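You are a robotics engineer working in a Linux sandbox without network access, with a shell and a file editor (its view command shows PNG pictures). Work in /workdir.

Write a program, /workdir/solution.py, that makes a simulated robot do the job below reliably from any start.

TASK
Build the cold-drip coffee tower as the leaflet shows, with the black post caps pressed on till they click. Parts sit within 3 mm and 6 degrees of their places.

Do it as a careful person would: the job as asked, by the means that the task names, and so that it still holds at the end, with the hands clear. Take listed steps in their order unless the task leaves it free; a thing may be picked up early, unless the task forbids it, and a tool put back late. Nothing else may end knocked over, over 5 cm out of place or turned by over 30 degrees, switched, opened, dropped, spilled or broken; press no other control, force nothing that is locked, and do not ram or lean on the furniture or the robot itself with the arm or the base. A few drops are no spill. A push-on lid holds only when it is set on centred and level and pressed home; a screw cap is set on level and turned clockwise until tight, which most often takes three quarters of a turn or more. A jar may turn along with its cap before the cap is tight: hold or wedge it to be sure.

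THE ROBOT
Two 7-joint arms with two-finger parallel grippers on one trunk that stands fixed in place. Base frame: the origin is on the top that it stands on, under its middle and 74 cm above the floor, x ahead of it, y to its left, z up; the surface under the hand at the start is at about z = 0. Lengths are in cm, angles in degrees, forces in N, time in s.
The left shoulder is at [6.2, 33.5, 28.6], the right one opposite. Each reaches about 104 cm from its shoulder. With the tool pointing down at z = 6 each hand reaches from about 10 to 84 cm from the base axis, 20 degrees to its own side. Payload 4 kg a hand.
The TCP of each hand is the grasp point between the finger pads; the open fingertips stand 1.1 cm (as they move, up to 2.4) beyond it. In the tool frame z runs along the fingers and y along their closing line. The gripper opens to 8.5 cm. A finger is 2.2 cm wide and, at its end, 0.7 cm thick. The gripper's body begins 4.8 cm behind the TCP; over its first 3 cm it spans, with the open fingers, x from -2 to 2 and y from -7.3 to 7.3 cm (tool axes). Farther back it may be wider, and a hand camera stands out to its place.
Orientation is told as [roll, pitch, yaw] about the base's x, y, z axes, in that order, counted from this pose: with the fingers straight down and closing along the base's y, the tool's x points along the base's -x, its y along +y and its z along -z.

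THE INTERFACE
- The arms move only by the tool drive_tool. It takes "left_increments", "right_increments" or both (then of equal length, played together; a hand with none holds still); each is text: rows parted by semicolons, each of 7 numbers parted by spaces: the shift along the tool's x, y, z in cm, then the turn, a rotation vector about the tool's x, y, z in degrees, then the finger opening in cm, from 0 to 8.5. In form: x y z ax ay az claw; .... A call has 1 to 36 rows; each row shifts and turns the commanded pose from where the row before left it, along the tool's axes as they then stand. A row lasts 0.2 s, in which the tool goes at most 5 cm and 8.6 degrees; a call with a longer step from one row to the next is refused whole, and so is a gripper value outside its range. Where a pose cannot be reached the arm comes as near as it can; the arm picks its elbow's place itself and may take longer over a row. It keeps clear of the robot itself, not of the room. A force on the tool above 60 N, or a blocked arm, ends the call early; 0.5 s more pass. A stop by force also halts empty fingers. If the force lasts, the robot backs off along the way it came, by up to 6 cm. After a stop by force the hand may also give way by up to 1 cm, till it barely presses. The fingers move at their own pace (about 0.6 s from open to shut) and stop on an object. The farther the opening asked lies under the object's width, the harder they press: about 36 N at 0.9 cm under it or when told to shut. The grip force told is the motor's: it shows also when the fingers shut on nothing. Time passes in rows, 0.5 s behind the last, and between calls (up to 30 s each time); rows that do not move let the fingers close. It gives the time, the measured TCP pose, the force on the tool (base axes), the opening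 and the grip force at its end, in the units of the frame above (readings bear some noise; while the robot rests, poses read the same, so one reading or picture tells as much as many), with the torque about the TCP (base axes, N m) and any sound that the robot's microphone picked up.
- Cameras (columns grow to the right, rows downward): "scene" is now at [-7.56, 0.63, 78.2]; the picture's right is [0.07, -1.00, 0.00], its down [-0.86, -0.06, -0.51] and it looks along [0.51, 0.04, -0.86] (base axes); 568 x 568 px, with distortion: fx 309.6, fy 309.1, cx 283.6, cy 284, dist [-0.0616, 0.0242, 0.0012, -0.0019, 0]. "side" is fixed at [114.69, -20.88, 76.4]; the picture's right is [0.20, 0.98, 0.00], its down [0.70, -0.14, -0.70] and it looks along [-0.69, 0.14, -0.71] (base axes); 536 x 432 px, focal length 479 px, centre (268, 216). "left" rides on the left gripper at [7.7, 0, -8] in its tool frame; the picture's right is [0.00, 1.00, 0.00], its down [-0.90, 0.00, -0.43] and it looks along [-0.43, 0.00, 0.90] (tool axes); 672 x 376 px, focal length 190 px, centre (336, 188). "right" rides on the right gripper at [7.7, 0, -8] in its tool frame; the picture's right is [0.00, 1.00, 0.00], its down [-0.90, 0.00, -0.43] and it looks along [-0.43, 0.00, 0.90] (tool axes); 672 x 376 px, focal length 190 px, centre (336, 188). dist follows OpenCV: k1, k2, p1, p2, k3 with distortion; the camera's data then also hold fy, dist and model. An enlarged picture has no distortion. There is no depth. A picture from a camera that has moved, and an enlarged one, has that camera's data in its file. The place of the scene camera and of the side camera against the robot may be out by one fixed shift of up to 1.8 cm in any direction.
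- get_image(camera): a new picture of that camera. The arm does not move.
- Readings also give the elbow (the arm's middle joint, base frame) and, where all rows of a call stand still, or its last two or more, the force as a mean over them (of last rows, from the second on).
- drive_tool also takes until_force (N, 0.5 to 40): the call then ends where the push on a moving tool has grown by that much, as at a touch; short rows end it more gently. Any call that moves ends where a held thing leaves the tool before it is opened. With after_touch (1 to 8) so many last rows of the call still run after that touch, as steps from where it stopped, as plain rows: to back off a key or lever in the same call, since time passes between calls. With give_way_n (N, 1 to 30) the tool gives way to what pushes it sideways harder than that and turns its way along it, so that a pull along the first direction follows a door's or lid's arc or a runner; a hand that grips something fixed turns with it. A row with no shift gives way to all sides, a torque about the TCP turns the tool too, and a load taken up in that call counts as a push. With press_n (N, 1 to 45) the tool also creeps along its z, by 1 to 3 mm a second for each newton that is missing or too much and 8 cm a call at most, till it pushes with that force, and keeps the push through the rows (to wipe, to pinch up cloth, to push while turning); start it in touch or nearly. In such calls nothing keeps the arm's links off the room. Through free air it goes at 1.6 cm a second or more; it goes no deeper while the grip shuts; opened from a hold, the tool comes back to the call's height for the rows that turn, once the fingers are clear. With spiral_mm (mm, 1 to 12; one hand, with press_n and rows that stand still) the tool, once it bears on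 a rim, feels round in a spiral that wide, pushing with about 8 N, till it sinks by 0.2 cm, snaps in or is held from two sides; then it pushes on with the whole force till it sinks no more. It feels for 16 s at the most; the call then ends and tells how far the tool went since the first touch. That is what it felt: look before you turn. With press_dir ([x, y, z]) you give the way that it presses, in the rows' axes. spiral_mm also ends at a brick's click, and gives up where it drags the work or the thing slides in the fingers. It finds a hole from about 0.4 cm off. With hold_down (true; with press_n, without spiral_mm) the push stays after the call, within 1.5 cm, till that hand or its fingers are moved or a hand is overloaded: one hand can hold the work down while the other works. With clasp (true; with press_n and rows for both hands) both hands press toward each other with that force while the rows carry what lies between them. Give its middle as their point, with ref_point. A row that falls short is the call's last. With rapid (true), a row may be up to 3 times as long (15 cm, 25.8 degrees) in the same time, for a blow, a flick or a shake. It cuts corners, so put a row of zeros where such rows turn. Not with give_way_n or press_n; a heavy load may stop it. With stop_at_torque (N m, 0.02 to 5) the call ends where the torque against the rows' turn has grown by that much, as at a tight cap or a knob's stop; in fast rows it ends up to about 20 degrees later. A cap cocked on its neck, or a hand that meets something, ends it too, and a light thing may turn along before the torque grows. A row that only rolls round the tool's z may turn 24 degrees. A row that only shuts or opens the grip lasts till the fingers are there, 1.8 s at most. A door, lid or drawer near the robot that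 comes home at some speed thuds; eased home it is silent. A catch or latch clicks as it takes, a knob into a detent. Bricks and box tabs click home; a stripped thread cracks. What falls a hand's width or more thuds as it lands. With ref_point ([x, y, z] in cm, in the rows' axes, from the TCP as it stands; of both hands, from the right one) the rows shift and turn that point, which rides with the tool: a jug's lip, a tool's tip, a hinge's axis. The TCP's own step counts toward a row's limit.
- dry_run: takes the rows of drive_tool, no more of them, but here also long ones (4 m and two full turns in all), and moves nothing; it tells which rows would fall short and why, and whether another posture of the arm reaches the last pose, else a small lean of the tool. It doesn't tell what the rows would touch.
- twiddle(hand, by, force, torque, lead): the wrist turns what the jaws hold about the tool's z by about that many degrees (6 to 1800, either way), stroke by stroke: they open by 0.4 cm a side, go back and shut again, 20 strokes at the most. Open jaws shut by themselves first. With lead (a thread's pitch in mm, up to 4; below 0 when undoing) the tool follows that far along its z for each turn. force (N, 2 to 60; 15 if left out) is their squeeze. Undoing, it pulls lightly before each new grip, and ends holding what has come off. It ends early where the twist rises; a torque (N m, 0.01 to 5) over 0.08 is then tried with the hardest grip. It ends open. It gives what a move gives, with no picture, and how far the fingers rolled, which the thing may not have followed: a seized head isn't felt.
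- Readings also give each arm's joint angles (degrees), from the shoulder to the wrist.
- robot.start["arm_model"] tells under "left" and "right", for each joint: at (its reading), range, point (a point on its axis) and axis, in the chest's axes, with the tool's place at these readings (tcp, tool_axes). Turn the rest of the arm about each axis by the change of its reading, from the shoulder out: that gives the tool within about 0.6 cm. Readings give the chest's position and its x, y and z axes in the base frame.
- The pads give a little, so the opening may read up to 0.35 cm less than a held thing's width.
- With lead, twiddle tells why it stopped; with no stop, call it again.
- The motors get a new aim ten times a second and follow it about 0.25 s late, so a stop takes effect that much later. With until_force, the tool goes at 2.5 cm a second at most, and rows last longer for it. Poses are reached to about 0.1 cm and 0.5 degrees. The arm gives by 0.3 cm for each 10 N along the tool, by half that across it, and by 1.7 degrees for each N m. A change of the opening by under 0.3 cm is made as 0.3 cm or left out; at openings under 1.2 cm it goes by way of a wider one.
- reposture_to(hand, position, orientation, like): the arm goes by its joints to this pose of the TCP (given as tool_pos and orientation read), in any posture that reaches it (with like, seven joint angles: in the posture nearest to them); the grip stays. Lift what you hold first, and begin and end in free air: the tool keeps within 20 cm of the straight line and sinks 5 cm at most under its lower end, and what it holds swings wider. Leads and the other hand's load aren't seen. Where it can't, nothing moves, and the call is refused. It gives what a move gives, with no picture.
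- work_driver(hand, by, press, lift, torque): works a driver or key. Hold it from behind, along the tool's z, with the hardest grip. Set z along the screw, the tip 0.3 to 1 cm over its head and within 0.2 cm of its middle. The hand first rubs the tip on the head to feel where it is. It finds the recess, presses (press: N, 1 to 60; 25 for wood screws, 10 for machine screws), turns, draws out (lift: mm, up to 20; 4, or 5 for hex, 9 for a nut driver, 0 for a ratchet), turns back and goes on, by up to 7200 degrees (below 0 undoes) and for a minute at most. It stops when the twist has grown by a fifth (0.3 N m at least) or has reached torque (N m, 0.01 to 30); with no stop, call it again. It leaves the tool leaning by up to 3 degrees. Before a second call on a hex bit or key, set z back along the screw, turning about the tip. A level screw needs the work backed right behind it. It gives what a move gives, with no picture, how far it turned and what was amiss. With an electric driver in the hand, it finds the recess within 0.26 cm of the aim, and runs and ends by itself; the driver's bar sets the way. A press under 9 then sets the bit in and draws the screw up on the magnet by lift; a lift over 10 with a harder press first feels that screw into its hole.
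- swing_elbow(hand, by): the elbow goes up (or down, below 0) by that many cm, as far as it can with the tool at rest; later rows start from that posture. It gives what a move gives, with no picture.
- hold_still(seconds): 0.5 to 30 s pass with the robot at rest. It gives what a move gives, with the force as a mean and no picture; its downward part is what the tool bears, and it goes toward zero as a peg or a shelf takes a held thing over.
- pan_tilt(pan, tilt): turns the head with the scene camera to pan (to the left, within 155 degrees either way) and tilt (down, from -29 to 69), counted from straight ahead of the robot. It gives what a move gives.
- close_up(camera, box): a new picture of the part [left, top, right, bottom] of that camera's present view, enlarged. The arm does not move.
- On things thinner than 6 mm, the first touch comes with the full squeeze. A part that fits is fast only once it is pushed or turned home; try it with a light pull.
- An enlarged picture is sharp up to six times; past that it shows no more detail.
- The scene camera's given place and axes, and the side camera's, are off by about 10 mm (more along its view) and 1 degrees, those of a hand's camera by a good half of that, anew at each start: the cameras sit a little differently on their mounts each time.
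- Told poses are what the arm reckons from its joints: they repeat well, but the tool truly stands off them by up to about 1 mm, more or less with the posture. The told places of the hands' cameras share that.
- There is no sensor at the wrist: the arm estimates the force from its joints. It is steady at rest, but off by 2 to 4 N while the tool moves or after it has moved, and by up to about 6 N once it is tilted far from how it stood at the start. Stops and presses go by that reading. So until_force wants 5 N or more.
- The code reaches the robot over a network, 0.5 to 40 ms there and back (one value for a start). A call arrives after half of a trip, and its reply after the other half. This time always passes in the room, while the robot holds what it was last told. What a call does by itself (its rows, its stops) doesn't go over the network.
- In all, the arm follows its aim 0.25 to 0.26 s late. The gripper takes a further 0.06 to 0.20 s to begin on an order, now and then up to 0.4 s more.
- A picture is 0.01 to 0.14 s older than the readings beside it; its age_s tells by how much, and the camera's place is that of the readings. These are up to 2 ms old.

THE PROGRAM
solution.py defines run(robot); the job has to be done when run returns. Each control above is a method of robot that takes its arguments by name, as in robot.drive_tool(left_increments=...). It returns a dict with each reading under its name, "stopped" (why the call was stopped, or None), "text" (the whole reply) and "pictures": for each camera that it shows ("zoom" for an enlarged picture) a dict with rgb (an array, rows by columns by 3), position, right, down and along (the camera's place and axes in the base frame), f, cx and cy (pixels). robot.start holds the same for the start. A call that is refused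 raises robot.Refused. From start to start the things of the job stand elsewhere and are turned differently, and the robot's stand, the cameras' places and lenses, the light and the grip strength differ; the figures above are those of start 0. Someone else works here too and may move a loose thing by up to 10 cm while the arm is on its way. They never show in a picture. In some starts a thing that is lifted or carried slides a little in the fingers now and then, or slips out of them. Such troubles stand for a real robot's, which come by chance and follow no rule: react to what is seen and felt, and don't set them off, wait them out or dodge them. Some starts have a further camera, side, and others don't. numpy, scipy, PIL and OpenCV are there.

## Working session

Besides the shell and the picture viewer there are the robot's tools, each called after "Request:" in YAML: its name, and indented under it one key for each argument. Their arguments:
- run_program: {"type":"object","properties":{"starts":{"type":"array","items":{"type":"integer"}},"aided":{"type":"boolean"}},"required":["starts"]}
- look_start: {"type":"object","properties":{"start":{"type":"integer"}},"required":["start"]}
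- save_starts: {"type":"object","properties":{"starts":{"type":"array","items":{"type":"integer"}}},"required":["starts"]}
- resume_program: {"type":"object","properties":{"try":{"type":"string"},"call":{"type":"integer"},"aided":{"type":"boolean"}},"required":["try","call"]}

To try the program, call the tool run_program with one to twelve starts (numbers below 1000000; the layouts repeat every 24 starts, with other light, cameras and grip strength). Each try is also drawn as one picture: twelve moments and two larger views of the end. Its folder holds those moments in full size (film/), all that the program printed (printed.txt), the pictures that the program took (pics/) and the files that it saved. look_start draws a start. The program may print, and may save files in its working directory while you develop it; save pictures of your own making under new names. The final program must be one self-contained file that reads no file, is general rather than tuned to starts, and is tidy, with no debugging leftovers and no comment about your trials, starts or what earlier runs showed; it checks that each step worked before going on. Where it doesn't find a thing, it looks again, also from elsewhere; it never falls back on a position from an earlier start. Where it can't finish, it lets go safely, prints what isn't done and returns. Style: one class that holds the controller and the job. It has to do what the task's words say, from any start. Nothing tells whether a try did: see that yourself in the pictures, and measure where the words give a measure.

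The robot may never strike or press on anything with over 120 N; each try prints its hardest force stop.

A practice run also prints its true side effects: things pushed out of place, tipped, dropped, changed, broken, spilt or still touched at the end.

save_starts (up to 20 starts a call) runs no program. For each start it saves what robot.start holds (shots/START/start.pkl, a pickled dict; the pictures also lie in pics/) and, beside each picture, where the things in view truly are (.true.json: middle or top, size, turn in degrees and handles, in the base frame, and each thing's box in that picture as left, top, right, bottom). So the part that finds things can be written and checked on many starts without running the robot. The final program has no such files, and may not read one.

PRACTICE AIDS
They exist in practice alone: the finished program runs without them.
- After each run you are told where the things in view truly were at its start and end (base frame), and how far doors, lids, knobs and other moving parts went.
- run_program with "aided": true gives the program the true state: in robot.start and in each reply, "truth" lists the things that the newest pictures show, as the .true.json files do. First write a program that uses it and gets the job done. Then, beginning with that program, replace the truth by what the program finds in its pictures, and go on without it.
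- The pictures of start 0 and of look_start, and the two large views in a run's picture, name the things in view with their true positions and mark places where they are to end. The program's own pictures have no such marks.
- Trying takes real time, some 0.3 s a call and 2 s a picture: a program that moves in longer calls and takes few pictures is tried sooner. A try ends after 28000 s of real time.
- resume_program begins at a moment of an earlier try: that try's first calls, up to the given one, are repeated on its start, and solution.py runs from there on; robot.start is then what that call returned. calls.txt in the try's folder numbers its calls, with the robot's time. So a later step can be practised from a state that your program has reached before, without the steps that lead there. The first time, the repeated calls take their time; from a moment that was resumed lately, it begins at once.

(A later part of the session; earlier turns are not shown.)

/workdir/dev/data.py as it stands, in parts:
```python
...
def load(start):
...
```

```bash
cd /workdir; cat src/f_planning.py
```

```text
# ------------------------------------------------------------------- planning

UPPER_ARM, FOREARM, HAND_LENGTH = 42.08, 31.43, 30.95
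TRAY_TOP = 1.2
CARRY_HEIGHT = 10
WANTED_ROOM = np.array([0.7, 1.0, 2.0, 2.0, 3.0, 3.0])


def posture(shoulder, tool):
    """The arm at a tool pose, elbow up: its margin to the joints' limits and its wrist's roll."""
    wrist = tool[:3, 3] - HAND_LENGTH * tool[:3, 2] - shoulder
    stretch = np.linalg.norm(wrist)
    if not 26 < stretch < 72.5:
        return -1, 0
    side = unit(np.cross(Z, wrist))
    rise = np.arccos((UPPER_ARM ** 2 + stretch ** 2 - FOREARM ** 2) / (2 * UPPER_ARM * stretch))
    elbow = UPPER_ARM * turn(-side * np.degrees(rise)) @ wrist / stretch
    bend = angle_between(wrist - elbow, tool[:3, 2])
    hinge = unit(np.cross(wrist - elbow, tool[:3, 2]))
    roll = bearing(-hinge @ tool[:3, [1, 0]])
    return min(115 - bend, bend - 12, 125 - angle_between(hinge, side), 168 - abs(roll),
               4 * (72.5 - stretch), 4 * (stretch - 26), 2 * (wrist[0] + 12)), roll


def strain(shoulder, tool):
    """A cost that grows toward the arm's limits."""
    margin, roll = posture(shoulder, tool)
    return np.inf if margin < 0 else (max(20 - margin, 0) / 12) ** 2 + 0.3 * (roll / 120) ** 2


def clearances(tool, opening, obstacles, floor, load=None):
    """How far each of the hand's boxes, and its load, stays from the obstacles and the floor."""
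    boxes = hand_boxes(opening)
    local = place(inverse(tool), obstacles)
    folded = np.c_[local[:, 0], np.abs(local[:, 1]), local[:, 2]]
    gaps = [np.maximum(low - folded, folded - high).clip(0) for low, high in boxes]
    gaps = [np.sqrt(np.einsum("nd,nd->n", gap, gap).min()) for gap in gaps]
    up = tool[2, :3] * (1, -np.sign(tool[2, 1]), 1)
    gaps = np.minimum(gaps, tool[2, 3] + (boxes * up).min(1).sum(1) - floor)
    if load is not None:
        near = local[np.all((local > load.min(0) - 5) & (local < load.max(0) + 5), 1)]
        gap = cKDTree(load).query(near)[0].min(initial=5)
        gaps = np.r_[gaps, min(gap, place(tool, load)[:, 2].min() - floor)]
    return gaps


def crowding(tool, opening, obstacles, floor):
    """A cost that grows as the hand comes near things."""
    gaps = clearances(tool, opening, obstacles, floor)
    return np.inf if gaps.min() < 0.08 else 2 * ((1 - gaps / WANTED_ROOM).clip(0) ** 2).sum()


def grips(shape):
    """Ways to hold a part, the best first: a cost and the tool's pose in the part's frame."""
    grip, ways = shape.grip, []
    across = turn(Z * (bearing(grip.point) - 90)) @ FINGERS_DOWN
    pitches = span(105, 15) if shape.flanks is not None else [0]
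    for pitch, ease in grid(pitches, (0, 0.3, 0.55, 0.8)):
        for flip in (0,) if shape.flanks is not None else (0, 180):
            rotation = across @ turn(Y * pitch) @ turn(Z * flip)
            point = grip.point + rotation[:, 2] * (grip.bite - ease - tip_reach(grip.width))
            if ease <= grip.bite:
                ways.append((abs(pitch) / 12 + 2.5 * ease, frame(point, rotation)))
    return sorted(ways, key=lambda way: way[0])


def spins(shape, pose):
    """The poses that look alike for a part; the first has its x axis along its slope."""
    if shape.flanks is None:
        return [pose @ frame(rotation=turn(Z * 120 * k)) for k in range(3)]
    return [pose @ frame(rotation=turn(Z * (bearing(pose[2, :2]) + 15 * k))) for k in range(24)]


def plan_transfer(shoulder, part, seat, obstacles):
    """The best grip on a part, with the tool's poses where it is taken and where it is seated."""
    shape = part.shape
    opening = min(shape.grip.width + 2 * shape.grip.room, 8.5)
    floor = min(place(part.pose, shape.skin)[:, 2].min(), TRAY_TOP)

    def best_spin(pose, grip, budget):
        tools = [spun @ grip for spun in spins(shape, pose)]
        costs = [(angle_between(tool[:3, 2], -Z) / 35) ** 2 + strain(shoulder, tool)
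                 + strain(shoulder, shifted(tool, 5 * Z)) for tool in tools]
        best = (budget, None)
        for k in np.argsort(costs):
            if costs[k] < best[0]:
                best = min(best, (costs[k] + crowding(tools[k], opening, obstacles, floor), tools[k]),
                           key=lambda choice: choice[0])
        return best

    plan = Record(cost=30, part=part, opening=opening, grip=None)
    for cost, grip in grips(shape):
        take_cost, take = best_spin(part.pose, grip, plan.cost - cost)
        if take is not None:
            put_cost, put = best_spin(seat, grip, plan.cost - cost - take_cost)
            if put is not None:
                plan.cost, plan.grip, plan.take, plan.put = cost + take_cost + put_cost, grip, take, put
    return plan


def aligned(shape, pose, like):
    """The pose of a part that looks like the given one and is turned most like another."""
    twist = bearing((inverse(pose) @ like)[:3, 0])
    return pose @ frame(rotation=turn(Z * (120 * round(twist / 120) if shape.folds else twist)))


def sweep(shoulder, start, goal, long_way):
    """Tool poses on an arc round the shoulder, turning the short or the long way round."""
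    ends = []
    for tool in (start, goal):
        tilt, out = turn_onto(-Z, tool[:3, 2]), tool[:3, 3] - shoulder
        ends.append(np.r_[bearing(out), np.hypot(*out[:2]), out[2], turn_of(tilt),
                          bearing(-tilt.T @ tool[:3, 0])])
    way = ends[1] - ends[0]
    way[6] = wrap(way[6]) - long_way * np.copysign(360, wrap(way[6]))
    count = int(max(np.linalg.norm(goal[:3, 3] - start[:3, 3]) / 3.3, np.abs(way[3:]).max() / 14)) + 1
    return [frame(shoulder + heading(at[0]) * at[1] + at[2] * Z, turn(at[3:6]) @ turn(Z * at[6]) @ FINGERS_DOWN)
            for at in ends[0] + np.linspace(0, 1, count + 1)[:, None] * way]


def plan_route(shoulder, start, goal, opening, obstacles, load):
    """Tool poses that lead up, across and down to the goal, or None."""
    def room(tool):
        return clearances(tool, opening, obstacles, floor, load).min()

    def lifted(tool, level):
        for rise in np.arange(max(level - tool[2, 3], 0), 0, -1.0):
            if posture(shoulder, shifted(tool, rise * Z))[0] > 2:
                return shifted(tool, rise * Z)
        return tool

    floor = CARRY_HEIGHT - 3 if np.linalg.norm((goal - start)[:2, 3]) > 20 else TRAY_TOP
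    best, best_room = None, 0.5
    for level in (0, *np.arange(min(start[2, 3], goal[2, 3]) + 3, 56, 3)):
        for long_way in (0, 1):
            poses = [lifted(tool, level) for tool in sweep(shoulder, start, goal, long_way)]
            margins, rolls = np.array([posture(shoulder, tool) for tool in poses]).T
            if margins[1:].min() >= 0 and np.abs(np.diff(rolls)).max() < 70:
                least = min(map(room, poses))
                if least > best_room + 0.2:
                    best, best_room = poses + [goal], least
                break
        if best_room > 2.5:
            break
    return best
```

```bash
cd /workdir; cat src/g_job.py; cat dev/debug.py dev/build.py; cat solution.py
```

```text
# -------------------------------------------------------------------- the job

PICTURE = np.array([672, 376])
PARKING = (42, 40, 38)
STATIONS = [(52, 44, 38), (58, 14, 38), (32, 12, 38), (36, 34, 38)]
CALIBRATION_VIEWS = [(30, 0, 0), (20, 45, 0), (30, 110, 5), (20, -45, 0), (30, -110, -5)]
SURVEY_AREA = np.array([(2, -12), (86, 66)])
FOUND = 0.3
SEATED = 0.15
TOUCH = 8
MAX_SETBACKS = 6


class Setback(Exception):
    """A step did not work out and has to be begun anew."""


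class TowerBuilder:
    """Drives both arms, looks with their cameras, and builds the tower."""

    def __init__(self, robot):
        self.robot = robot
        self.reading = robot.start
        self.hands = [self.describe_hand(name, side) for name, side in (("left", 1), ("right", -1))]
        self.fixed, self.loose, self.steps = [], [], []
        self.bumps = np.array([-100 * Z])

    def describe_hand(self, name, side):
        hand = Record(name=name, side=side, mount_error=np.eye(4), load=None, held=None)
        start = self.robot.start
        hand.shoulder = np.add(start["chest position"], start["arm_model"][name]["point"][1])
        hand.shoulder[:2] = np.add(start["chest position"], start["arm_model"][name]["point"][0])[:2]
        hand.aim, hand.opening = self.tool(hand), min(self.width(hand), 8.5)
        hand.mount = inverse(hand.aim) @ self.told_camera(start["pictures"][name])
        hand.focal = start["pictures"][name]["f"]
        return hand

    # Readings and moves

    def tool(self, hand):
        turned_by = Rotation.from_euler("xyz", self.reading[hand.name + "_orientation"], degrees=True)
        return frame(self.reading[hand.name + "_tool_pos"], turned_by.as_matrix() @ FINGERS_DOWN)

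    def width(self, hand):
        return self.reading[hand.name + "_width"]

    def drive(self, hand, rows, **options):
        """Play rows of shifts and turns; True if none of them was cut short."""
        for first in range(0, len(rows), 36):
            batch = rows[first:first + 36]
            text = "; ".join(" ".join(f"{value:.4f}" for value in (*row, hand.opening)) for row in batch)
            self.reading = self.robot.drive_tool(**{hand.name + "_increments": text}, **options)
            for row in batch:
                hand.aim = hand.aim @ frame(row[:3], turn(row[3:]))
            if self.reading["stopped"] or np.linalg.norm((self.tool(hand) - hand.aim)[:3, 3]) > 0.3:
                hand.aim = self.tool(hand)
            if self.reading["stopped"]:
                self.log("stopped:", self.reading["stopped"])
                return False
        return True

    def move(self, hand, poses, pace=3.6, **options):
        """Go through the poses at so many cm a row, slowing down at corners."""
        rows, last, last_way = [], hand.aim, np.zeros(3)
        for pose in poses:
            step, way = inverse(last) @ pose, (pose - last)[:3, 3]
            twist = turn_of(step[:3, :3])
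            count = int(np.ceil(max(np.linalg.norm(way), np.linalg.norm(twist) / 2.2) / pace - 0.01))
            if count > 0 and way @ last_way < 0.5 * np.linalg.norm(way) * np.linalg.norm(last_way):
                rows.append(np.zeros(6))
            rows += [np.r_[turn(-twist * k / count) @ step[:3, 3], twist] / count for k in range(count)]
            last, last_way = (pose, way) if count > 0 else (last, last_way)
        return self.drive(hand, rows + [np.zeros(6)], **options)

    def set_fingers(self, hand, opening):
        hand.opening = float(np.clip(opening, 0, 8.5))
        self.drive(hand, np.zeros((2, 6)))

    def load_points(self, hand):
        return None if hand.load is None else place(hand.held, hand.load.shape.skin)

    def obstacles(self, but=None):
        parts = self.fixed + self.loose + [step.part for step in self.steps if step.part]
        return np.vstack([self.bumps] + [place(part.pose, part.shape.skin) for part in parts if part is not but])

    def route(self, hand, goal):
        return plan_route(hand.shoulder, hand.aim, goal, max(hand.opening, self.width(hand)),
                          self.obstacles(), self.load_points(hand))

    def travel(self, hand, goal):
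        """Go to a pose through free air."""
        poses = self.route(hand, goal)
        if poses is None:
            raise Setback(f"the {hand.name} hand finds no way to {goal[:3, 3].round()}")
        if not self.move(hand, poses):
            raise Setback(f"the {hand.name} hand was stopped: {self.reading['stopped']}")
        miss = inverse(goal) @ self.tool(hand)
        if np.linalg.norm(miss[:3, 3]) > 0.6 or np.linalg.norm(turn_of(miss[:3, :3])) > 3:
            raise Setback(f"the {hand.name} hand fell short of {goal[:3, 3].round()}")

    def upright(self, hand, position, twist=0):
        """A pose with the fingers down and the camera on the side away from the shoulder."""
        return frame(position, turn(Z * (180 + twist + bearing(position - hand.shoulder))) @ FINGERS_DOWN)

    def parking(self, hand):
        return self.upright(hand, np.multiply(PARKING, (1, hand.side, 1)))

    def unfold(self, hand):
        """Rise clear of everything and take the plain elbow-up posture at the parking place."""
        self.move(hand, [shifted(hand.aim, max(PARKING[2] - hand.aim[2, 3], 0) * Z)])
        goal = self.parking(hand)
        self.reading = self.robot.reposture_to(
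            hand=hand.name, position=goal[:3, 3].tolist(), like=[-10, 7, 0, 85, 0, 87, 0],
            orientation=[0, 0, float(bearing(-goal[:3, 0]))])
        hand.aim = self.tool(hand)

    def park(self, hand):
        if np.linalg.norm((hand.aim - self.parking(hand))[:3, 3]) > 1:
            self.travel(hand, self.parking(hand))

    # Pictures

    @staticmethod
    def told_camera(picture):
        return frame(picture["position"], np.c_[picture["right"], picture["down"], picture["along"]])

    def view_from(self, hand, tool):
        """What the hand's camera would take in at this pose of the tool."""
        return make_view(tool @ hand.mount @ hand.mount_error, hand.focal, PICTURE / 2, PICTURE, tool,
                         min(self.width(hand), 8.5), self.load_points(hand))

    def enlarge(self, hand, corner, size):
        box = np.r_[corner, corner + size].tolist()
        return self.robot.close_up(camera=hand.name, box=box)["pictures"]["zoom"]

    def as_view(self, hand, picture, rgb, distance):
        view = make_view(self.told_camera(picture) @ hand.mount_error, picture["f"],
                         (picture["cx"], picture["cy"]), rgb.shape[1::-1], self.tool(hand),
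                         min(self.width(hand), 8.5), self.load_points(hand))
        return with_picture(view, rgb, distance)

    def panorama(self, hand):
        """All that the camera sees ahead of the fingers, three times enlarged."""
        size = PICTURE / 3
        tiles = [[self.enlarge(hand, size * (column, row), size) for column in range(3)] for row in range(2)]
        rgb = np.vstack([np.hstack([tile["rgb"] for tile in row]) for row in tiles])
        return self.as_view(hand, tiles[0][0], rgb, hand.aim[2, 3] + 8)

    def close_view(self, hand, parts, margin=0.8):
        """An enlarged picture of the parts."""
        view = make_view(self.tool(hand) @ hand.mount, hand.focal, PICTURE / 2, PICTURE, None, 0)
        points = np.vstack([place(part.pose, part.shape.edges[:, :3]) for part in parts])
        points = place(self.tool(hand) @ hand.mount @ inverse(hand.mount_error) @ inverse(self.tool(hand) @ hand.mount), points)
        distance = max(np.median((points - view.eye) @ view.axes[2]), 5)
        pixels = project(view, points).clip(0, PICTURE)
        extent = np.ptp(pixels, axis=0) + 2 * margin * hand.focal / distance
        size = PICTURE * np.clip(np.max(extent / PICTURE), 1 / 6, 1)
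        corner = ((pixels.min(0) + pixels.max(0) - size) / 2).clip(0, PICTURE - size)
        picture = self.enlarge(hand, corner, size)
        return self.as_view(hand, picture, picture["rgb"], distance)

    def look_at(self, hand, parts, near, margin=0.8):
        """Pictures of the parts from two good places round a pose of the tool."""
        obstacles, load, places = self.obstacles(), self.load_points(hand), []
        for x, y, rise in grid((-10, -5, 0, 5), span(12, 6), (0, 4, 9)):
            tool = shifted(near, turn_onto(near[:3, 2], -Z) @ near[:3, :3] @ (x, y, 0) + rise * Z)
            if posture(hand.shoulder, tool)[0] > 1:
                view = self.view_from(hand, tool)
                shown = np.mean([len(visible_edges(part.shape, part.pose, view)[0])
                                 / len(outline(part.shape, place(inverse(part.pose), view.eye)))
                                 for part in parts])
                places.append((shown - 0.012 * np.linalg.norm((x, y, 1.5 * rise)), tool))
        views = []
        for _, tool in sorted(places, key=lambda entry: -entry[0]):
            if (len(views) < 2 and all(np.linalg.norm((tool - view.tool)[:2, 3]) > 9 for view in views)
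                    and clearances(tool, max(hand.opening, self.width(hand)), obstacles, 1.2, load).min() > 1.5
                    and self.route(hand, tool)):
                self.travel(hand, tool)
                views.append(self.close_view(hand, parts, margin))
        if not views:
            raise Setback(f"the {parts[0].shape.name} cannot be looked at")
        return views

    # Finding things

    def tour(self, hand, shift=(0, 0, 0), twist=0):
        views = []
        for station in STATIONS:
            tool = self.upright(hand, np.add(station, shift) * (1, hand.side, 1), twist)
            if self.route(hand, tool):
                self.travel(hand, tool)
                views.append(self.panorama(hand))
        return views

    def calibrate(self, hand, panoramas):
        """Find the base, and from views all round it how the hand's camera truly sits."""
        stances = resting_stances(BASE)
        base = max((part for view in panoramas for part in find(BASE, stances, [view], (10, -40), (80, 40), 2)),
                   key=lambda part: part.score)
        if base.score < FOUND:
            raise Setback("the base is not to be seen")
        base.pose = frame(base.pose[:3, 3] * (1, 1, 0), turn(Z * bearing(base.pose[:3, 0])))
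        views, level = [], (1, 1, 0.001, 0.01, 0.01, 3)
        for height, twist, aside in CALIBRATION_VIEWS:
            self.travel(hand, self.upright(hand, base.pose[:3, 3] + (0, aside, height), twist))
            views.append(self.close_view(hand, [base], 1.5))
            self.fit_mount(hand, base, views, level, 1.2, panoramas)
        self.fit_mount(hand, base, views + panoramas, level, 0.4, [])
        self.log(hand.name, "mount", hand.mount_error[:3, 3].round(2), turn_of(hand.mount_error[:3, :3]).round(2), base.pose[:3, 3].round(2), [round(support(BASE, base.pose, [v]), 2) for v in views])
        if min(support(BASE, base.pose, [view]) for view in views) < 0.5:
            raise Setback("the views of the base do not agree")
        return base

    @staticmethod
    def fit_mount(hand, base, views, doubt, reach, others):
        before = frame(views[0].eye, views[0].axes.T)
        base.pose = fit(BASE, base.pose, views, doubt, reach, calibrate=True)
        change = inverse(before) @ frame(views[0].eye, views[0].axes.T)
        hand.mount_error = hand.mount_error @ change
        for view in others:
            camera = frame(view.eye, view.axes.T) @ change
            view.eye, view.axes = camera[:3, 3], camera[:3, :3].T

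    def take_stock(self, tours):
        """Find the parts that are still to be built in, from each hand's panoramas."""
        wanted = [step.shape for step in self.steps if not step.part]
        candidates = []
        for hand, views in zip(self.hands, tours):
            low, high = np.sort(SURVEY_AREA * (1, hand.side), 0)
            for shape in {shape.name: shape for shape in wanted}.values():
                candidates += find(shape, resting_stances(shape), views, low, high, 14)
        self.loose, self.bumps = [], self.bumps[:1]
        built = [step.part for step in self.steps if step.part]
        for part in sorted(candidates, key=lambda part: -part.score):
            missing = sum(s is part.shape for s in wanted) - sum(p.shape is part.shape for p in self.loose)
            if part.score > FOUND and missing and not any(same_thing(part, p) for p in built + self.loose):
                self.loose.append(part)
        self.log("stock", *[f"\n   {describe(p)} {p.score:.2f}" for p in self.loose])

    def survey(self, attempt):
        """Look the table over anew, each attempt from other places."""
        shift, twist = 5 * heading(140 * attempt) * bool(attempt), 35 * (0, 1, -1)[attempt % 3]
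        tours = []
        for hand in self.hands:
            tours.append(self.tour(hand, shift - 4 * X * bool(attempt), twist))
            self.park(hand)
        self.take_stock(tours)

    def prepare(self):
        for hand in sorted(self.hands, key=lambda hand: hand.side * hand.aim[1, 3]):
            hand.opening = 8.5
            self.unfold(hand)
        tours = []
        for hand in self.hands:
            tours.append(self.tour(hand))
            base = self.calibrate(hand, tours[-1])
            self.park(hand)
        sheets = [part for views in tours
                  for part in find(LEAFLET, resting_stances(LEAFLET), views, (0, -45), (60, 45), 4)]
        sheet = max(sheets, key=lambda part: part.score)
        self.fixed = [base, sheet] if sheet.score > FOUND else [base]
        self.steps = leaflet_steps(base)
        self.take_stock(tours)

    @staticmethod
    def relocate(part, views, reach=1.5):
        """Measure a loose part anew near where it was; True if it is there."""
        middle, stances = place(part.pose, part.shape.middle)[:2], [part.pose]
        poses = [fit(part.shape, part.pose, views, (0.3, 0.3, 0.3, 3, 3, 3), 0.35)]
        poses += [p.pose for p in find(part.shape, np.array(stances), views, middle - reach, middle + reach, 2)]
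        scores = [likeness(part.shape, pose, views) for pose in poses]
        part.score = max(scores)
        if part.score > FOUND:
            part.pose = poses[int(np.argmax(scores))]
        return part.score > FOUND

    def measure_bearers(self, step, views):
        """Measure the parts that are to bear a step's part."""
        for under in step.on:
            part = under.part
            pose = fit(part.shape, part.pose, views, (0.3, 0.3, 0.04, 1, 1, 1.5), 0.4)
            score = support(part.shape, pose, views)
            self.log("   bearer", describe(Record(shape=part.shape, pose=pose)), f"{score:.2f} moved", (pose - part.pose)[:3, 3].round(2))
            if score < 0.2:
                raise Setback(f"the {part.shape.name} is not where it was")
            part.pose = pose

    def measure_load(self, hand):
        """Measure how the part lies in the fingers, where it may have slid or swung."""
        shape, tool = hand.load.shape, self.tool(hand)
        if abs(self.width(hand) - shape.grip.width) > 0.7:
            hand.load = None
            raise Setback(f"the {shape.name} is not in the fingers")
        view = self.close_view(hand, [Record(shape=shape, pose=tool @ hand.held)], 1.2)
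        view.load, pad = None, tip_reach(shape.grip.width) * Z
        doubt = (0.15, 0.04, 0.15, 0.5, 3, 1)
        best, best_score = None, 0
        for slide, swing in grid((0, 0.4, 0.9, -0.4), (0, 5, -5, 12, -12, 22, -22)):
            guess = tool @ frame(pad + slide * Z, turn(Y * swing)) @ frame(-pad) @ hand.held
            pose = fit(shape, guess, [view], doubt, 0.3, tool[:3, :3])
            score = support(shape, pose, [view]) - 0.03 * abs(slide) - 0.001 * abs(swing)
            if score > best_score + 0.01:
                best, best_score = pose, score
        change = inverse(tool) @ best @ inverse(hand.held)
        self.log(f"   held {best_score:.2f} w {self.width(hand)} foot", ((inverse(tool) @ best) - hand.held)[:3, 3].round(2), "turn", turn_of(change[:3, :3]).round(1))
        self.keep("held", [view], [Record(shape=shape, pose=best)])
        if best_score > 0.2:
            hand.held = inverse(tool) @ best

    # Handling

    def choose(self, step):
        """The best hand and part for a step, with its plan."""
        plans = []
        for part in self.loose:
            for hand in self.hands if part.shape is step.shape else ():
                plan = plan_transfer(hand.shoulder, part, seat_of(step), self.obstacles(but=part))
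                if plan.grip is not None:
                    plans.append((plan.cost + np.linalg.norm(part.pose[:3, 3] - hand.shoulder) / 40, hand, plan))
        if not plans:
            raise Setback(f"no {step.shape.name} is in sight and reach")
        return min(plans, key=lambda entry: entry[0])[1:]

    def pick(self, hand, plan, step):
        part, shape = plan.part, plan.part.shape
        hand.opening = plan.opening
        views = self.look_at(hand, [part], plan.take @ frame(-8 * Z), 1.5)
        if not self.relocate(part, views):
            raise Setback(f"the {shape.name} has gone from its place")
        self.keep("pick", views, [part])
        plan = plan_transfer(hand.shoulder, part, seat_of(step), self.obstacles(but=part))
        if plan.grip is None:
            raise Setback(f"the {shape.name} cannot be gripped")
        self.log("  ", describe(part), f"{part.score:.2f} cost {plan.cost:.1f} lean {angle_between(plan.take[:3, 2], -Z):.0f}/{angle_between(plan.put[:3, 2], -Z):.0f}")
        above = plan.grip[:3, 2] @ plan.grip[:3, 3] + tip_reach(shape.grip.width) - (shape.skin @ plan.grip[:3, 2]).min()
        self.travel(hand, plan.take @ frame(-(above + 1.5) * Z))
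        self.confirm(hand, part)
        if not self.move(hand, [plan.take], 0.5, until_force=TOUCH):
            raise Setback(f"the fingers met something at the {shape.name}")
        self.confirm(hand, part)
        self.set_fingers(hand, 0)
        self.loose.remove(part)
        hand.load, hand.held = part, inverse(plan.grip)
        self.log("   grip", self.width(hand), self.reading[hand.name + "_grasp_force"], self.reading[hand.name + "_contact_force"])
        self.move(hand, [shifted(hand.aim, 2.5 * Z)], 0.8)
        self.move(hand, [shifted(hand.aim, 2.5 * Z)])
        self.measure_load(hand)
        return plan

    def confirm(self, hand, part):
        """A last look that the part still lies where it was measured."""
        view = self.close_view(hand, [part])
        pose = fit(part.shape, part.pose, [view], (0.05, 0.05, 0.05, 0.5, 0.5, 0.5), 0.15)
        score = likeness(part.shape, pose, [view])
        self.log(f"   confirm {score:.2f}", (pose - part.pose)[:3, 3].round(2))
        if score < 0.2:
            raise Setback(f"the {part.shape.name} has been moved")

    def over_seat(self, hand, step, like, height):
        """The tool's pose that holds the part so high above its seat."""
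        seat = aligned(step.shape, seat_of(step), like @ hand.held)
        return shifted(seat, height * Z) @ inverse(hand.held)

    def height_over_seat(self, hand, step):
        return (self.tool(hand) @ hand.held - seat_of(step))[2, 3]

    def put(self, hand, plan, step):
        bearers = [under.part for under in step.on]
        views = self.look_at(hand, bearers, self.over_seat(hand, step, plan.put, step.depth + 3))
        self.measure_bearers(step, views)
        self.keep("seat", views, bearers)
        self.measure_load(hand)
        self.travel(hand, self.over_seat(hand, step, plan.put, step.depth + 2.5))
        self.measure_load(hand)
        goal = self.over_seat(hand, step, plan.put, step.depth + 0.4)
        self.move(hand, [goal], 0.8)
        for _ in range(3):
            miss = (goal @ hand.held - self.tool(hand) @ hand.held)[:3, 3] * (1, 1, 0)
            self.log("   miss", miss.round(2), turn_of(goal[:3, :3] @ self.tool(hand)[:3, :3].T).round(1))
            if np.linalg.norm(miss) < 0.04:
                break
            self.move(hand, [shifted(hand.aim, miss)])
        self.move(hand, [shifted(hand.aim, -(self.height_over_seat(hand, step) + 0.5) * Z)], 0.2, until_force=TOUCH)
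        self.log(f"   touch at {self.height_over_seat(hand, step):.2f}", self.reading[hand.name + "_contact_force"])
        force = 45 if step.shape is CAP else 15
        down = (-Z @ hand.aim[:3, :3]).tolist()
        self.drive(hand, np.zeros((8, 6)), press_n=force, press_dir=down)
        hand.aim = self.tool(hand)
        self.log(f"   pressed to {self.height_over_seat(hand, step):.2f}", self.reading[hand.name + "_contact_force"], self.reading.get("sound"))
        if step.shape is CAP:
            self.log(self.reading["text"], list(self.reading))
        if self.height_over_seat(hand, step) > SEATED:
            self.drive(hand, np.zeros((8, 6)), press_n=force, press_dir=down, spiral_mm=4)
            hand.aim = self.tool(hand)
            self.log(f"   spiral to {self.height_over_seat(hand, step):.2f}", self.reading["text"][:300])
        part, part.pose = hand.load, self.tool(hand) @ hand.held
        self.set_fingers(hand, self.width(hand) + 2 * step.shape.grip.room)
        hand.load, step.part = None, part
        above = plan.grip[:3, 2] @ plan.grip[:3, 3] + tip_reach(part.shape.grip.width) - (part.shape.skin @ plan.grip[:3, 2]).min()
        self.move(hand, [hand.aim @ frame(-(above + 1.5) * Z)], 1.2)

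    def check(self, hand, step):
        part = step.part
        views = self.look_at(hand, [part], hand.aim @ frame(-3 * Z))
        pose = fit(part.shape, part.pose, views, (0.3, 0.3, 0.3, 3, 3, 3), 0.35)
        self.log("   check", f"{support(part.shape, pose, views):.2f}", (pose - seat_of(step))[:3, 3].round(2), f"tilt {angle_between(pose[:3, 2], Z):.1f}")
        part.pose = pose
        self.keep("check", views, [part])

    def build_in(self, step):
        hand, plan = self.choose(step)
        self.log(f"{step.shape.name}, {hand.name} hand, t {self.reading['t']}")
        for other in self.hands:
            if other is not hand:
                self.park(other)
        plan = self.pick(hand, plan, step)
        self.put(hand, plan, step)
        self.check(hand, step)

    def build(self):
        self.prepare()
        for step in self.steps:
            while not step.part and step.setbacks < 2:
                try:
                    self.build_in(step)
                except Setback as setback:
                    print("SETBACK", setback)
                    step.setbacks += 1
                    if any(hand.load for hand in self.hands):
                        return
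                    for hand in self.hands:
                        self.move(hand, [shifted(hand.aim, 5 * Z)])
                        self.park(hand)
                    self.survey(step.setbacks - 1)
            if not step.part:
                return
        for hand in self.hands:
            self.park(hand)

    def log(self, *words):
        pass

    def keep(self, tag, views, parts):
        pass


def describe(part):
    return f"{part.shape.name} {place(part.pose, part.shape.middle).round(2)} tilt {angle_between(part.pose[:3, 2], Z):.1f}"


def run(robot):
    TowerBuilder(robot).build()
import build, pickle, traceback, time, os
from tower import *
from vt import draw
np.set_printoptions(suppress=True,linewidth=170)
class Debug(TowerBuilder):
    n=0
    def log(self,*w):
        with open('log.txt','a') as f: print(*w,file=f)
    def keep(self,tag,views,parts):
        os.makedirs('dbg',exist_ok=True)
        for v in views:
            self.n+=1; cv2.imwrite(f'dbg/{self.n:03d}_{tag}_{parts[0].shape.name.replace(" ","")}.jpg',draw(v,[(p.shape,p.pose) for p in parts])[...,::-1])
def run(robot):
    t=time.time(); b=Debug(robot)
    try: b.build()
    except Exception: print(traceback.format_exc()[-900:])
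    print('built',sum(bool(s.part) for s in b.steps),'real %.0f s'%(time.time()-t))
import glob
src=''.join(open(f).read() for f in sorted(glob.glob('/workdir/src/?_*.py')))
open('/workdir/dev/tower.py','w').write(src)
import sys; sys.path.insert(0,'/workdir/dev')
from debug import run
```

```bash
cd /workdir; ls runs; cat runs/012_start3/log.txt | tail -90; ls start0/pics shots 2>/dev/null | head -40
```

```text
003_start0
004_start7
005_start7
006_start7
007_start17
008_start0
008_start17
008_start22
008_start4
009_start17
010_start0
010_start1
010_start10
010_start11
010_start2
010_start3
010_start4
010_start5
010_start6
010_start7
010_start8
010_start9
012_start3
   confirm 0.79 [ 0.    0.02 -0.01]
   confirm 0.62 [ 0.01  0.03 -0.04]
   grip 1.98 42.8 [0.3, 1.0, 2.0]
   held 0.62 w 1.98 foot [-0.    0.02  0.11] turn [-0.5  0.2  0. ]
   bearer base [43.42 -1.85  1.32] tilt 0.3 0.55 moved [ 0.01 -0.02  0.02]
   held 0.63 w 1.94 foot [ 0.03 -0.05  0.05] turn [ 0.   0.2 -0. ]
   held 0.60 w 1.94 foot [-0.01 -0.03 -0.  ] turn [ 0.1 -0.1 -0. ]
   miss [ 0.12 -0.11 -0.  ] [ 0.  -0.1  0. ]
   miss [-0.03 -0.   -0.  ] [-0. -0.  0.]
stopped: stopped in row 12 (right hand): the force on the tool changed by as much as was asked; the commanded pose now lies on the row's line, as far along as the tool got
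   touch at 0.07 [-2.0, 1.0, 2.3]
   pressed to 0.07 [-5.3, 0.0, 13.1] None
   check 0.75 [0.07 0.01 0.09] tilt 0.2
walnut shelf, right hand, t 295.4
   walnut shelf [ 58.89 -40.03   2.56] tilt 0.2 0.78 cost 0.1 lean 0/0
   confirm 0.75 [ 0.01 -0.    0.  ]
   confirm 0.74 [ 0.01  0.01 -0.  ]
   grip 1.75 42.8 [-1.4, 0.9, 0.4]
   held 0.73 w 1.75 foot [ 0.06 -0.11  0.09] turn [-0.   0.2 -0. ]
   bearer walnut post [36.91 -1.03  7.48] tilt 0.1 0.57 moved [ 0.01 -0.   -0.05]
   bearer walnut post [46.09 -7.91  7.52] tilt 0.2 0.60 moved [ 0.03 -0.02  0.03]
   bearer walnut post [47.43  3.43  7.47] tilt 0.0 0.60 moved [-0.   -0.01  0.  ]
   held 0.74 w 1.75 foot [ 0.    0.03 -0.08] turn [0.1 0.1 0.1]
   held 0.78 w 1.75 foot [-0.02  0.01  0.04] turn [-0.1 -0.1 -0. ]
   miss [-0.03  0.01  0.  ] [ 0.4 -0.1 -0.1]
stopped: stopped in row 17 (right hand): the force on the tool changed by as much as was asked; the commanded pose now lies on the row's line, as far along as the tool got
   touch at 0.02 [-1.2, 0.4, 0.3]
   pressed to 0.06 [-2.2, -1.0, 15.3] None
   check 0.65 [0.05 0.07 0.03] tilt 0.2
brewing cup, left hand, t 331.3
   brewing cup [48.02 25.76  5.  ] tilt 0.1 0.76 cost 0.0 lean 0/0
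   confirm 0.65 [-0.02 -0.    0.01]
   confirm 0.65 [-0.03 -0.01  0.02]
   grip 5.36 42.5 [-1.0, 0.0, 0.5]
   held 0.56 w 5.36 foot [ 0.04 -0.09  0.03] turn [ 0.  0. -0.]
   bearer walnut shelf [43.56 -1.74 12.3 ] tilt 0.3 0.67 moved [0.04 0.02 0.03]
   held 0.55 w 5.36 foot [-0.06 -0.01 -0.03] turn [ 0.1 -0.1 -0. ]
   held 0.54 w 5.36 foot [0.01 0.03 0.04] turn [-0.  0. -0.]
   miss [ 0.   0.1 -0. ] [ 0.1 -0.   0. ]
   miss [-0.02 -0.04 -0.  ] [ 0.1 -0.   0. ]
   miss [-0.01  0.06 -0.  ] [ 0.1 -0.1  0.1]
   touch at -0.10 [-3.8, 2.7, 6.3]
   pressed to -0.10 [-4.2, 3.0, 13.7] None
   check 0.72 [ 0.    0.02 -0.09] tilt 0.2
steel filter, left hand, t 372.8
   steel filter [39.04 28.07  4.77] tilt 0.1 0.81 cost 0.6 lean 0/0
   confirm 0.73 [-0.05  0.01  0.02]
   confirm 0.70 [-0.01  0.02  0.02]
   grip 1.29 42.5 [-2.2, 1.6, 0.7]
   held 0.69 w 1.29 foot [ 0.04 -0.02  0.05] turn [-0.5  0.7  0. ]
   bearer brewing cup [43.61 -1.73 14.93] tilt 0.2 0.71 moved [ 0.05 -0.02  0.03]
   held 0.69 w 1.29 foot [-0.02  0.01 -0.21] turn [-0.1 -0.1  0. ]
   held 0.68 w 1.29 foot [ 0.02 -0.   -0.02] turn [ 0.2 -0.  -0. ]
   miss [ 0.02 -0.06  0.  ] [-0.1 -0.2 -0.1]
   miss [ 0.02 -0.06  0.  ] [-0.1 -0.2 -0.1]
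   miss [0.02 0.04 0.  ] [-0.1 -0.2 -0. ]
stopped: stopped in row 33 (left hand): the force on the tool changed by as much as was asked; the commanded pose now lies on the row's line, as far along as the tool got
   touch at -0.04 [-2.0, 0.1, 0.9]
   pressed to -0.06 [-2.7, 0.1, 13.1] None
   check 0.74 [ 0.12 -0.04 -0.1 ] tilt 0.3
brass post, right hand, t 411.2
   brass post [ 38.54 -43.19   6.56] tilt 0.3 0.74 cost 0.1 lean 0/0
   confirm 0.75 [-0.01  0.01  0.01]
   confirm 0.71 [-0.05  0.    0.02]
   grip 2.01 42.8 [-1.7, 0.8, 1.1]
   held 0.71 w 2.01 foot [ 0.01  0.03 -0.15] turn [-0.4 -0.1 -0. ]
   bearer walnut shelf [43.56 -1.81 12.28] tilt 0.4 0.56 moved [-0.   -0.08 -0.02]
   held 0.69 w 2.01 foot [ 0.03 -0.07 -0.01] turn [-0.  -0.2 -0. ]
   held 0.70 w 2.01 foot [ 0.01  0.04 -0.01] turn [-0.  -0.3  0. ]
   miss [ 0.01  0.01 -0.  ] [-0.3  0.  -0. ]
   touch at 0.10 [-3.9, 0.2, 6.3]
   pressed to 0.07 [-4.1, -0.7, 13.1] None
   check 0.78 [-0.06  0.03 -0.02] tilt 0.1
brass post, right hand, t 452.3
   brass post [ 38.12 -32.2    6.54] tilt 0.3 0.78 cost 0.2 lean 0/0
   confirm 0.73 [-0.02  0.03  0.02]
   confirm 0.65 [-0.01  0.04  0.02]
   grip 2.01 42.7 [-2.1, 0.5, -0.9]
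   held 0.69 w 2.01 foot [ 0.05 -0.03 -0.01] turn [ 0.2 -0.6  0. ]
   bearer walnut shelf [43.54 -1.85 12.29] tilt 0.8 0.50 moved [-0.02 -0.03  0.01]
   held 0.71 w 2.01 foot [-0.02 -0.08 -0.  ] turn [-0.1 -0.1 -0. ]
   held 0.67 w 2.01 foot [ 0.   -0.01  0.01] turn [-0. -0. -0.]
   miss [0.06 0.05 0.  ] [ 0.5 -0.   0.2]
   miss [-0.04  0.04  0.  ] [ 0.5 -0.   0.2]
   miss [-0.04  0.04  0.  ] [ 0.5 -0.   0.2]
stopped: stopped in row 12 (right hand): the force on the tool changed by as much as was asked; the commanded pose now lies on the row's line, as far along as the tool got
   touch at 0.15 [-1.8, -1.0, 1.2]
   pressed to 0.15 [-1.8, -1.0, 14.9] None
   check 0.82 [-0.05  0.09  0.  ] tilt 0.1
brass post, right hand, t 497.6
shots:
0
1
10
11
12
13
14
15
16
17
18
19
2
20
21
22
23
3
4
5
6
7
8
9

start0/pics:
000_left.json
000_left.png
000_right.json
000_right.png
000_scene.json
000_scene.png
000_side.json
000_side.png
```

View /workdir/start0/pics/000_scene.png

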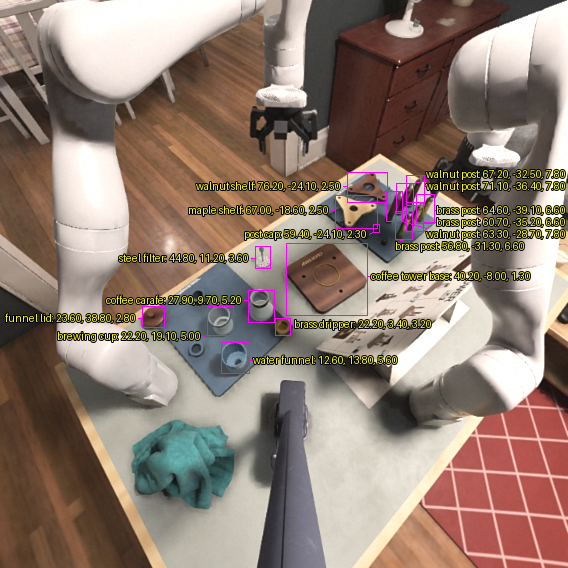

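```bash
cd /workdir; ls shots/2 shots/2/pics; python3 -c "
import json
d=json.load(open('shots/2/pics/000_scene.true.json'))
print(json.dumps(d)[:2500])
"; cat dev/data.py dev/vt.py dev/t4.py; ls runs/012_start3; sed -n 1,12p runs/012_start3/calls.txt | cut -c1-250
```

```text
shots/2:
pics
start.pkl

shots/2/pics:
000_left.json
000_left.png
000_left.true.json
000_right.json
000_right.png
000_right.true.json
000_scene.json
000_scene.png
000_scene.true.json
000_side.json
000_side.png
000_side.true.json
{"time_s": 0.0, "things": [{"name": "coffee tower base", "centre": [46.4, 3.7, 1.3], "size": [18.0, 18.0, 2.6], "yaw": 66.0, "tilt": 0, "foot_top_z": [0.0, 2.6], "box": [263, 260, 320, 309]}, {"name": "walnut post", "centre": [44.5, -36.0, 7.8], "size": [2.0, 2.0, 12.9], "yaw": 90.0, "tilt": 0, "foot_top_z": [1.3, 14.2], "box": [389, 277, 406, 297]}, {"name": "brass post", "centre": [38.0, -33.3, 6.6], "size": [2.0, 2.0, 11.9], "yaw": 90.0, "tilt": 0, "foot_top_z": [0.6, 12.5], "box": [382, 295, 398, 313]}, {"name": "walnut post", "centre": [44.5, -30.5, 7.8], "size": [2.0, 2.0, 12.9], "yaw": 90.0, "tilt": 0, "foot_top_z": [1.3, 14.2], "box": [375, 276, 390, 296]}, {"name": "brass post", "centre": [38.0, -27.8, 6.6], "size": [2.0, 2.0, 11.9], "yaw": 90.0, "tilt": 0, "foot_top_z": [0.6, 12.5], "box": [368, 293, 382, 312]}, {"name": "walnut post", "centre": [44.5, -25.0, 7.8], "size": [2.0, 2.0, 12.9], "yaw": 90.0, "tilt": 0, "foot_top_z": [1.3, 14.2], "box": [361, 274, 374, 293]}, {"name": "brass post", "centre": [38.0, -22.3, 6.6], "size": [2.0, 2.0, 11.9], "yaw": 90.0, "tilt": 0, "foot_top_z": [0.6, 12.5], "box": [354, 292, 367, 311]}, {"name": "walnut shelf", "centre": [56.8, -30.9, 2.5], "size": [13.9, 12.7, 1.0], "yaw": 90.0, "tilt": 0, "foot_top_z": [2.0, 3.0], "box":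 [358, 257, 391, 282]}, {"name": "maple shelf", "centre": [54.2, -20.5, 2.5], "size": [13.9, 12.7, 1.0], "yaw": 150.0, "tilt": 0, "foot_top_z": [2.0, 3.0], "box": [330, 256, 366, 282]}, {"name": "coffee carafe", "centre": [57.6, 23.6, 5.2], "size": [6.7, 6.7, 7.9], "yaw": 118.0, "tilt": 0, "foot_top_z": [1.2, 9.1], "box": [241, 241, 257, 263]}, {"name": "brewing cup", "centre": [45.6, 34.5, 5.0], "size": [5.5, 5.5, 7.6], "yaw": 89.0, "tilt": 0, "foot_top_z": [1.2, 8.8], "box": [207, 260, 223, 281]}, {"name": "steel filter", "centre": [36.9, 14.5, 1.4], "size": [4.6, 4.6, 7.2], "yaw": 178.0, "tilt": 103, "foot_top_z": [-2.2, 5.0], "box": [251, 292, 271, 304]}, {"name": "brass dripper", "centre": [46.8, 27.8, 3.2], "size": [4.0, 4.0, 3.9], "yaw": -76.0, "tilt": 0, "foot_top_z": [1.2, 5.1], "box": [227, 266, 238, 277]}, {"name": "water funnel", "centre": [51.5, 54.2, 4.4], "size": [5.9, 5.9, 8.7], "yaw": -117.0, "tilt": 0, "foot_top_z": [0.0, 8.7], "box": [165, 245, 185, 266]}, {"name": "funnel lid", "centre": [62.5, 49.2, 2.1], "size": [6.0, 6.0, 3.1], "yaw": 133.0, "tilt": 15, "foot_top_z": [-0.5, 4.7], "box": [192, 239, 204, 249]}, {"name": "post cap", "centre": [45.0, -19.0, 2.3], "size"
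from vt import *
import glob
def load(start):
    f=sorted(glob.glob(f'/workdir/runs/01[01]_start{start}/log.pkl'))[0]
    L=pickle.load(open(f,'rb')); T=L.pop()['truth']
    for p in L: p['rgb']=cv2.imdecode(p['rgb'],1)
    out={}
    for h in ('left','right'):
        pans=[]
        for k in range(4):
            tiles=[p for p in L if p['cam']==h and p['tag']==f'pan {k}']
            q=dict(tiles[0]); im=np.zeros((750,2016,3),'u1')
            for t in tiles:
                s=q['f']/t['f']; M=np.array([[s,0,q['cx']-.5-s*(t['cx']-.5)],[0,s,q['cy']-.5-s*(t['cy']-.5)]])
                cv2.warpAffine(t['rgb'],M,(2016,750),im,cv2.INTER_NEAREST,cv2.BORDER_TRANSPARENT)
            q['rgb']=im; q['tiles']=[(t['f'],t['cx'],t['cy'],t['rgb'].shape) for t in tiles]; pans.append(q)
        out[h]=Record(pans=pans,base=[p for p in L if p['cam']==h and p['tag']=='base'])
    return out,T
if __name__=='__main__':
    import sys
    D,T=load(int(sys.argv[1])); print(D['left'].pans[0]['tiles'])
    sheet([D[h].pans[k]['rgb'] for k in range(4) for h in D],'/workdir/pics/m1.png',2,0.5)
import pickle, numpy as np, cv2, time
import build
from tower import *
import meas
from sheet import sheet
np.set_printoptions(precision=2,suppress=True,linewidth=170)
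def V(p,d=None,dist=45):
    if d is None: d=np.eye(4)
    if d.shape==(6,): C,R=meas.cam(p,d)
    else:
        c=frame(p['position'],np.array([p['right'],p['down'],p['along']]).T)@d; C,R=c[:3,3],c[:3,:3].T
    v=with_picture(make_view(frame(C,R.T),p['f'],[p['cx'],p['cy']],p['rgb'].shape[1::-1],frame(*p['tool']),p['width']),p['rgb'],dist); v.rgb=p['rgb']; return v
def draw(v,items,scale=1,crop=None):
    rgb=getattr(v,'rgb',None)
    if rgb is None: rgb=v.image.clip(0,255).astype('u1')
    im=cv2.resize(rgb,None,fx=scale,fy=scale,interpolation=cv2.INTER_CUBIC).copy()
    cols=[(0,255,0),(255,0,255),(0,255,255),(255,255,0),(255,60,60),(255,255,255)]
    for k,(shape,pose) in enumerate(items):
        for u in (project(v,visible_edges(shape,pose,v)[0])+.5)*scale-.5:
            if np.all(np.abs(u)<5000): cv2.circle(im,(int(round(u[0]*16)),int(round(u[1]*16))),14,cols[k%6],-1,cv2.LINE_AA,4)
    if crop is not None:
        c=(project(v,np.array(crop[0],float))*scale).astype(int); r=int(crop[1]*scale*v.f/((np.array(crop[0])-v.eye)@v.axes[2]))
        im=cv2.getRectSubPix(im,(2*r,2*r),(float(c[0]),float(c[1]))); im=cv2.resize(im,(400,400),interpolation=cv2.INTER_AREA if r>200 else cv2.INTER_CUBIC)
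    return im
def desc(shape,pose):
    return f"{shape.name:14s} mid {place(pose,shape.middle)} foot z {pose[2,3]:.2f} tilt {angle_between(pose[:3,2],Z):.1f} az {bearing(pose[:3,2]):.0f} yaw {bearing(pose[:3,0]):.1f}"
from data import *
import sys
cal=pickle.load(open('cal.pkl','rb'))
NAMES={'coffee carafe':CARAFE,'brewing cup':CUP,'steel filter':FILTER,'brass dripper':DRIPPER,'water funnel':FUNNEL,'funnel lid':LID,'walnut post':WALNUT_POST,'brass post':BRASS_POST,'walnut shelf':WALNUT_SHELF,'maple shelf':MAPLE_SHELF,'post cap':CAP,'coffee tower base':BASE}
if __name__=='__main__':
  for s in map(int,sys.argv[1:]):
    D,T=load(s); print('start',s)
    views={h:[V(p,cal[s,h]) for p in D[h].pans] for h in D}
    for k,(n,shape) in enumerate(NAMES.items()):
        h='left' if k<6 else 'right'; t=time.time(); st=resting_stances(shape)
        low,high=((4,-10),(80,62)) if h=='left' else ((4,-62),(86,12))
        c=search(shape,st,views[h],np.array(low),high,12); t1=time.time()-t
        res=[]
        for r,p in enumerate(c):
            p=fit(shape,p,views[h],[.5,.5,.5,6,6,6],0.45)
            e=min(np.linalg.norm(place(p,shape.middle)-t['centre']) for t in T if t['name']==n)
            res.append((support(shape,p,views[h]),r,e,angle_between(p[:3,2],Z)))
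        res.sort(reverse=True)
        print(f'{n:14s} {len(st):3d} {t1:.1f}s {time.time()-t-t1:.1f}s tilt {[t["tilt"] for t in T if t["name"]==n][0]:3d} |',' | '.join('%.2f #%d e%.2f t%.0f'%r for r in res[:5]))
calls.txt
dbg
film
film.png
log.txt
pics
printed.txt
solution.py
1 1.3 s drive_tool
2 9.2 s reposture_to
3 10.5 s drive_tool
4 18.2 s reposture_to
5 19.8 s drive_tool
6 19.8 s close_up
7 19.8 s close_up
8 19.8 s close_up
9 19.8 s close_up
10 19.8 s close_up
11 19.8 s close_up
12 22.6 s drive_tool
```

```bash
cd /workdir; cat > dev/truth.py <<'EOF'
import json,glob
def truth(s):
    T={}
    for f in sorted(glob.glob(f'/workdir/shots/{s}/pics/*.true.json')):
        for t in json.load(open(f))['things']:
            T[(t['name'],tuple(t['centre']))]=t
    return list(T.values())
if __name__=='__main__':
    for s in range(24):
        T=truth(s)
        b=[t for t in T if 'base' in t['name']][0]
        odd=[f"{t['name'].split()[-1]}({t['centre'][0]:.0f},{t['centre'][1]:.0f},{t['centre'][2]:.1f})t{t['tilt']}" for t in T if t['tilt']>2]
        far=[f"{t['name'].split()[-1]}({t['centre'][0]:.0f},{t['centre'][1]:.0f})" for t in T if t['centre'][0]<30 or t['centre'][0]>66 or abs(t['centre'][1])>50]
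        print(s,len(T),'base',b['centre'][:2],b['yaw'],'|',' '.join(odd),'|',' '.join(far))
EOF
python3 dev/truth.py
```

```text
0 16 base [40.2, -8.0] 129.0 |  | post(71,-36) post(67,-32) shelf(76,-24) shelf(67,-19) carafe(28,10) cup(22,19) dripper(22,3) funnel(13,14) lid(24,39)
1 16 base [45.6, -7.8] 105.0 |  | 
2 16 base [46.4, 3.7] 66.0 | filter(37,14,1.4)t103 lid(62,49,2.1)t15 | funnel(52,54)
3 16 base [43.7, -1.7] 84.0 |  | 
4 16 base [45.9, -8.0] 114.0 | funnel(51,37,5.6)t3 lid(66,35,2.5)t29 | lid(66,35)
5 16 base [43.2, -7.3] 88.0 | carafe(39,9,4.6)t15 | 
6 16 base [46.4, -4.4] 90.0 | carafe(38,9,4.5)t12 filter(58,8,4.2)t24 funnel(47,44,2.9)t90 | 
7 16 base [39.7, -0.9] 93.0 |  | 
8 16 base [44.3, 6.2] 93.0 | lid(67,41,2.4)t26 | lid(67,41)
9 16 base [44.8, -7.2] 94.0 | dripper(53,28,2.6)t57 | 
10 16 base [43.1, -2.1] 113.0 |  | 
11 16 base [46.3, -2.2] 82.0 | lid(66,20,2.3)t20 | lid(66,20)
12 16 base [46.2, 4.1] 89.0 |  | funnel(48,53) lid(64,52)
13 16 base [45.8, -8.4] 85.0 | lid(49,42,1.8)t6 | 
14 16 base [42.3, -1.1] 101.0 | lid(61,11,2.2)t17 | 
15 16 base [42.8, -6.2] 86.0 | funnel(44,46,2.9)t90 | 
16 16 base [45.3, -5.1] 92.0 | carafe(42,10,4.6)t16 lid(64,39,2.4)t24 | 
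17 16 base [42.2, -2.7] 96.0 |  | 
18 16 base [43.1, -1.4] 80.0 | funnel(43,38,5.6)t3 lid(67,24,2.3)t21 | lid(67,24)
19 16 base [45.4, -2.0] 101.0 | lid(53,39,2.5)t29 | funnel(69,36)
20 16 base [46.3, -4.7] 86.0 | carafe(37,14,4.6)t15 | 
21 16 base [44.2, -3.2] 91.0 | filter(37,9,4.2)t29 lid(70,11,1.6)t9 | lid(70,11)
22 16 base [43.1, -8.3] 89.0 |  | 
23 16 base [44.1, -6.7] 124.0 | carafe(30,2,4.7)t19 dripper(29,28,2.6)t57 | post(71,-36) post(67,-32) shelf(76,-24) shelf(66,-18) cup(22,16) dripper(29,28) funnel(20,34) lid(9,16)
```

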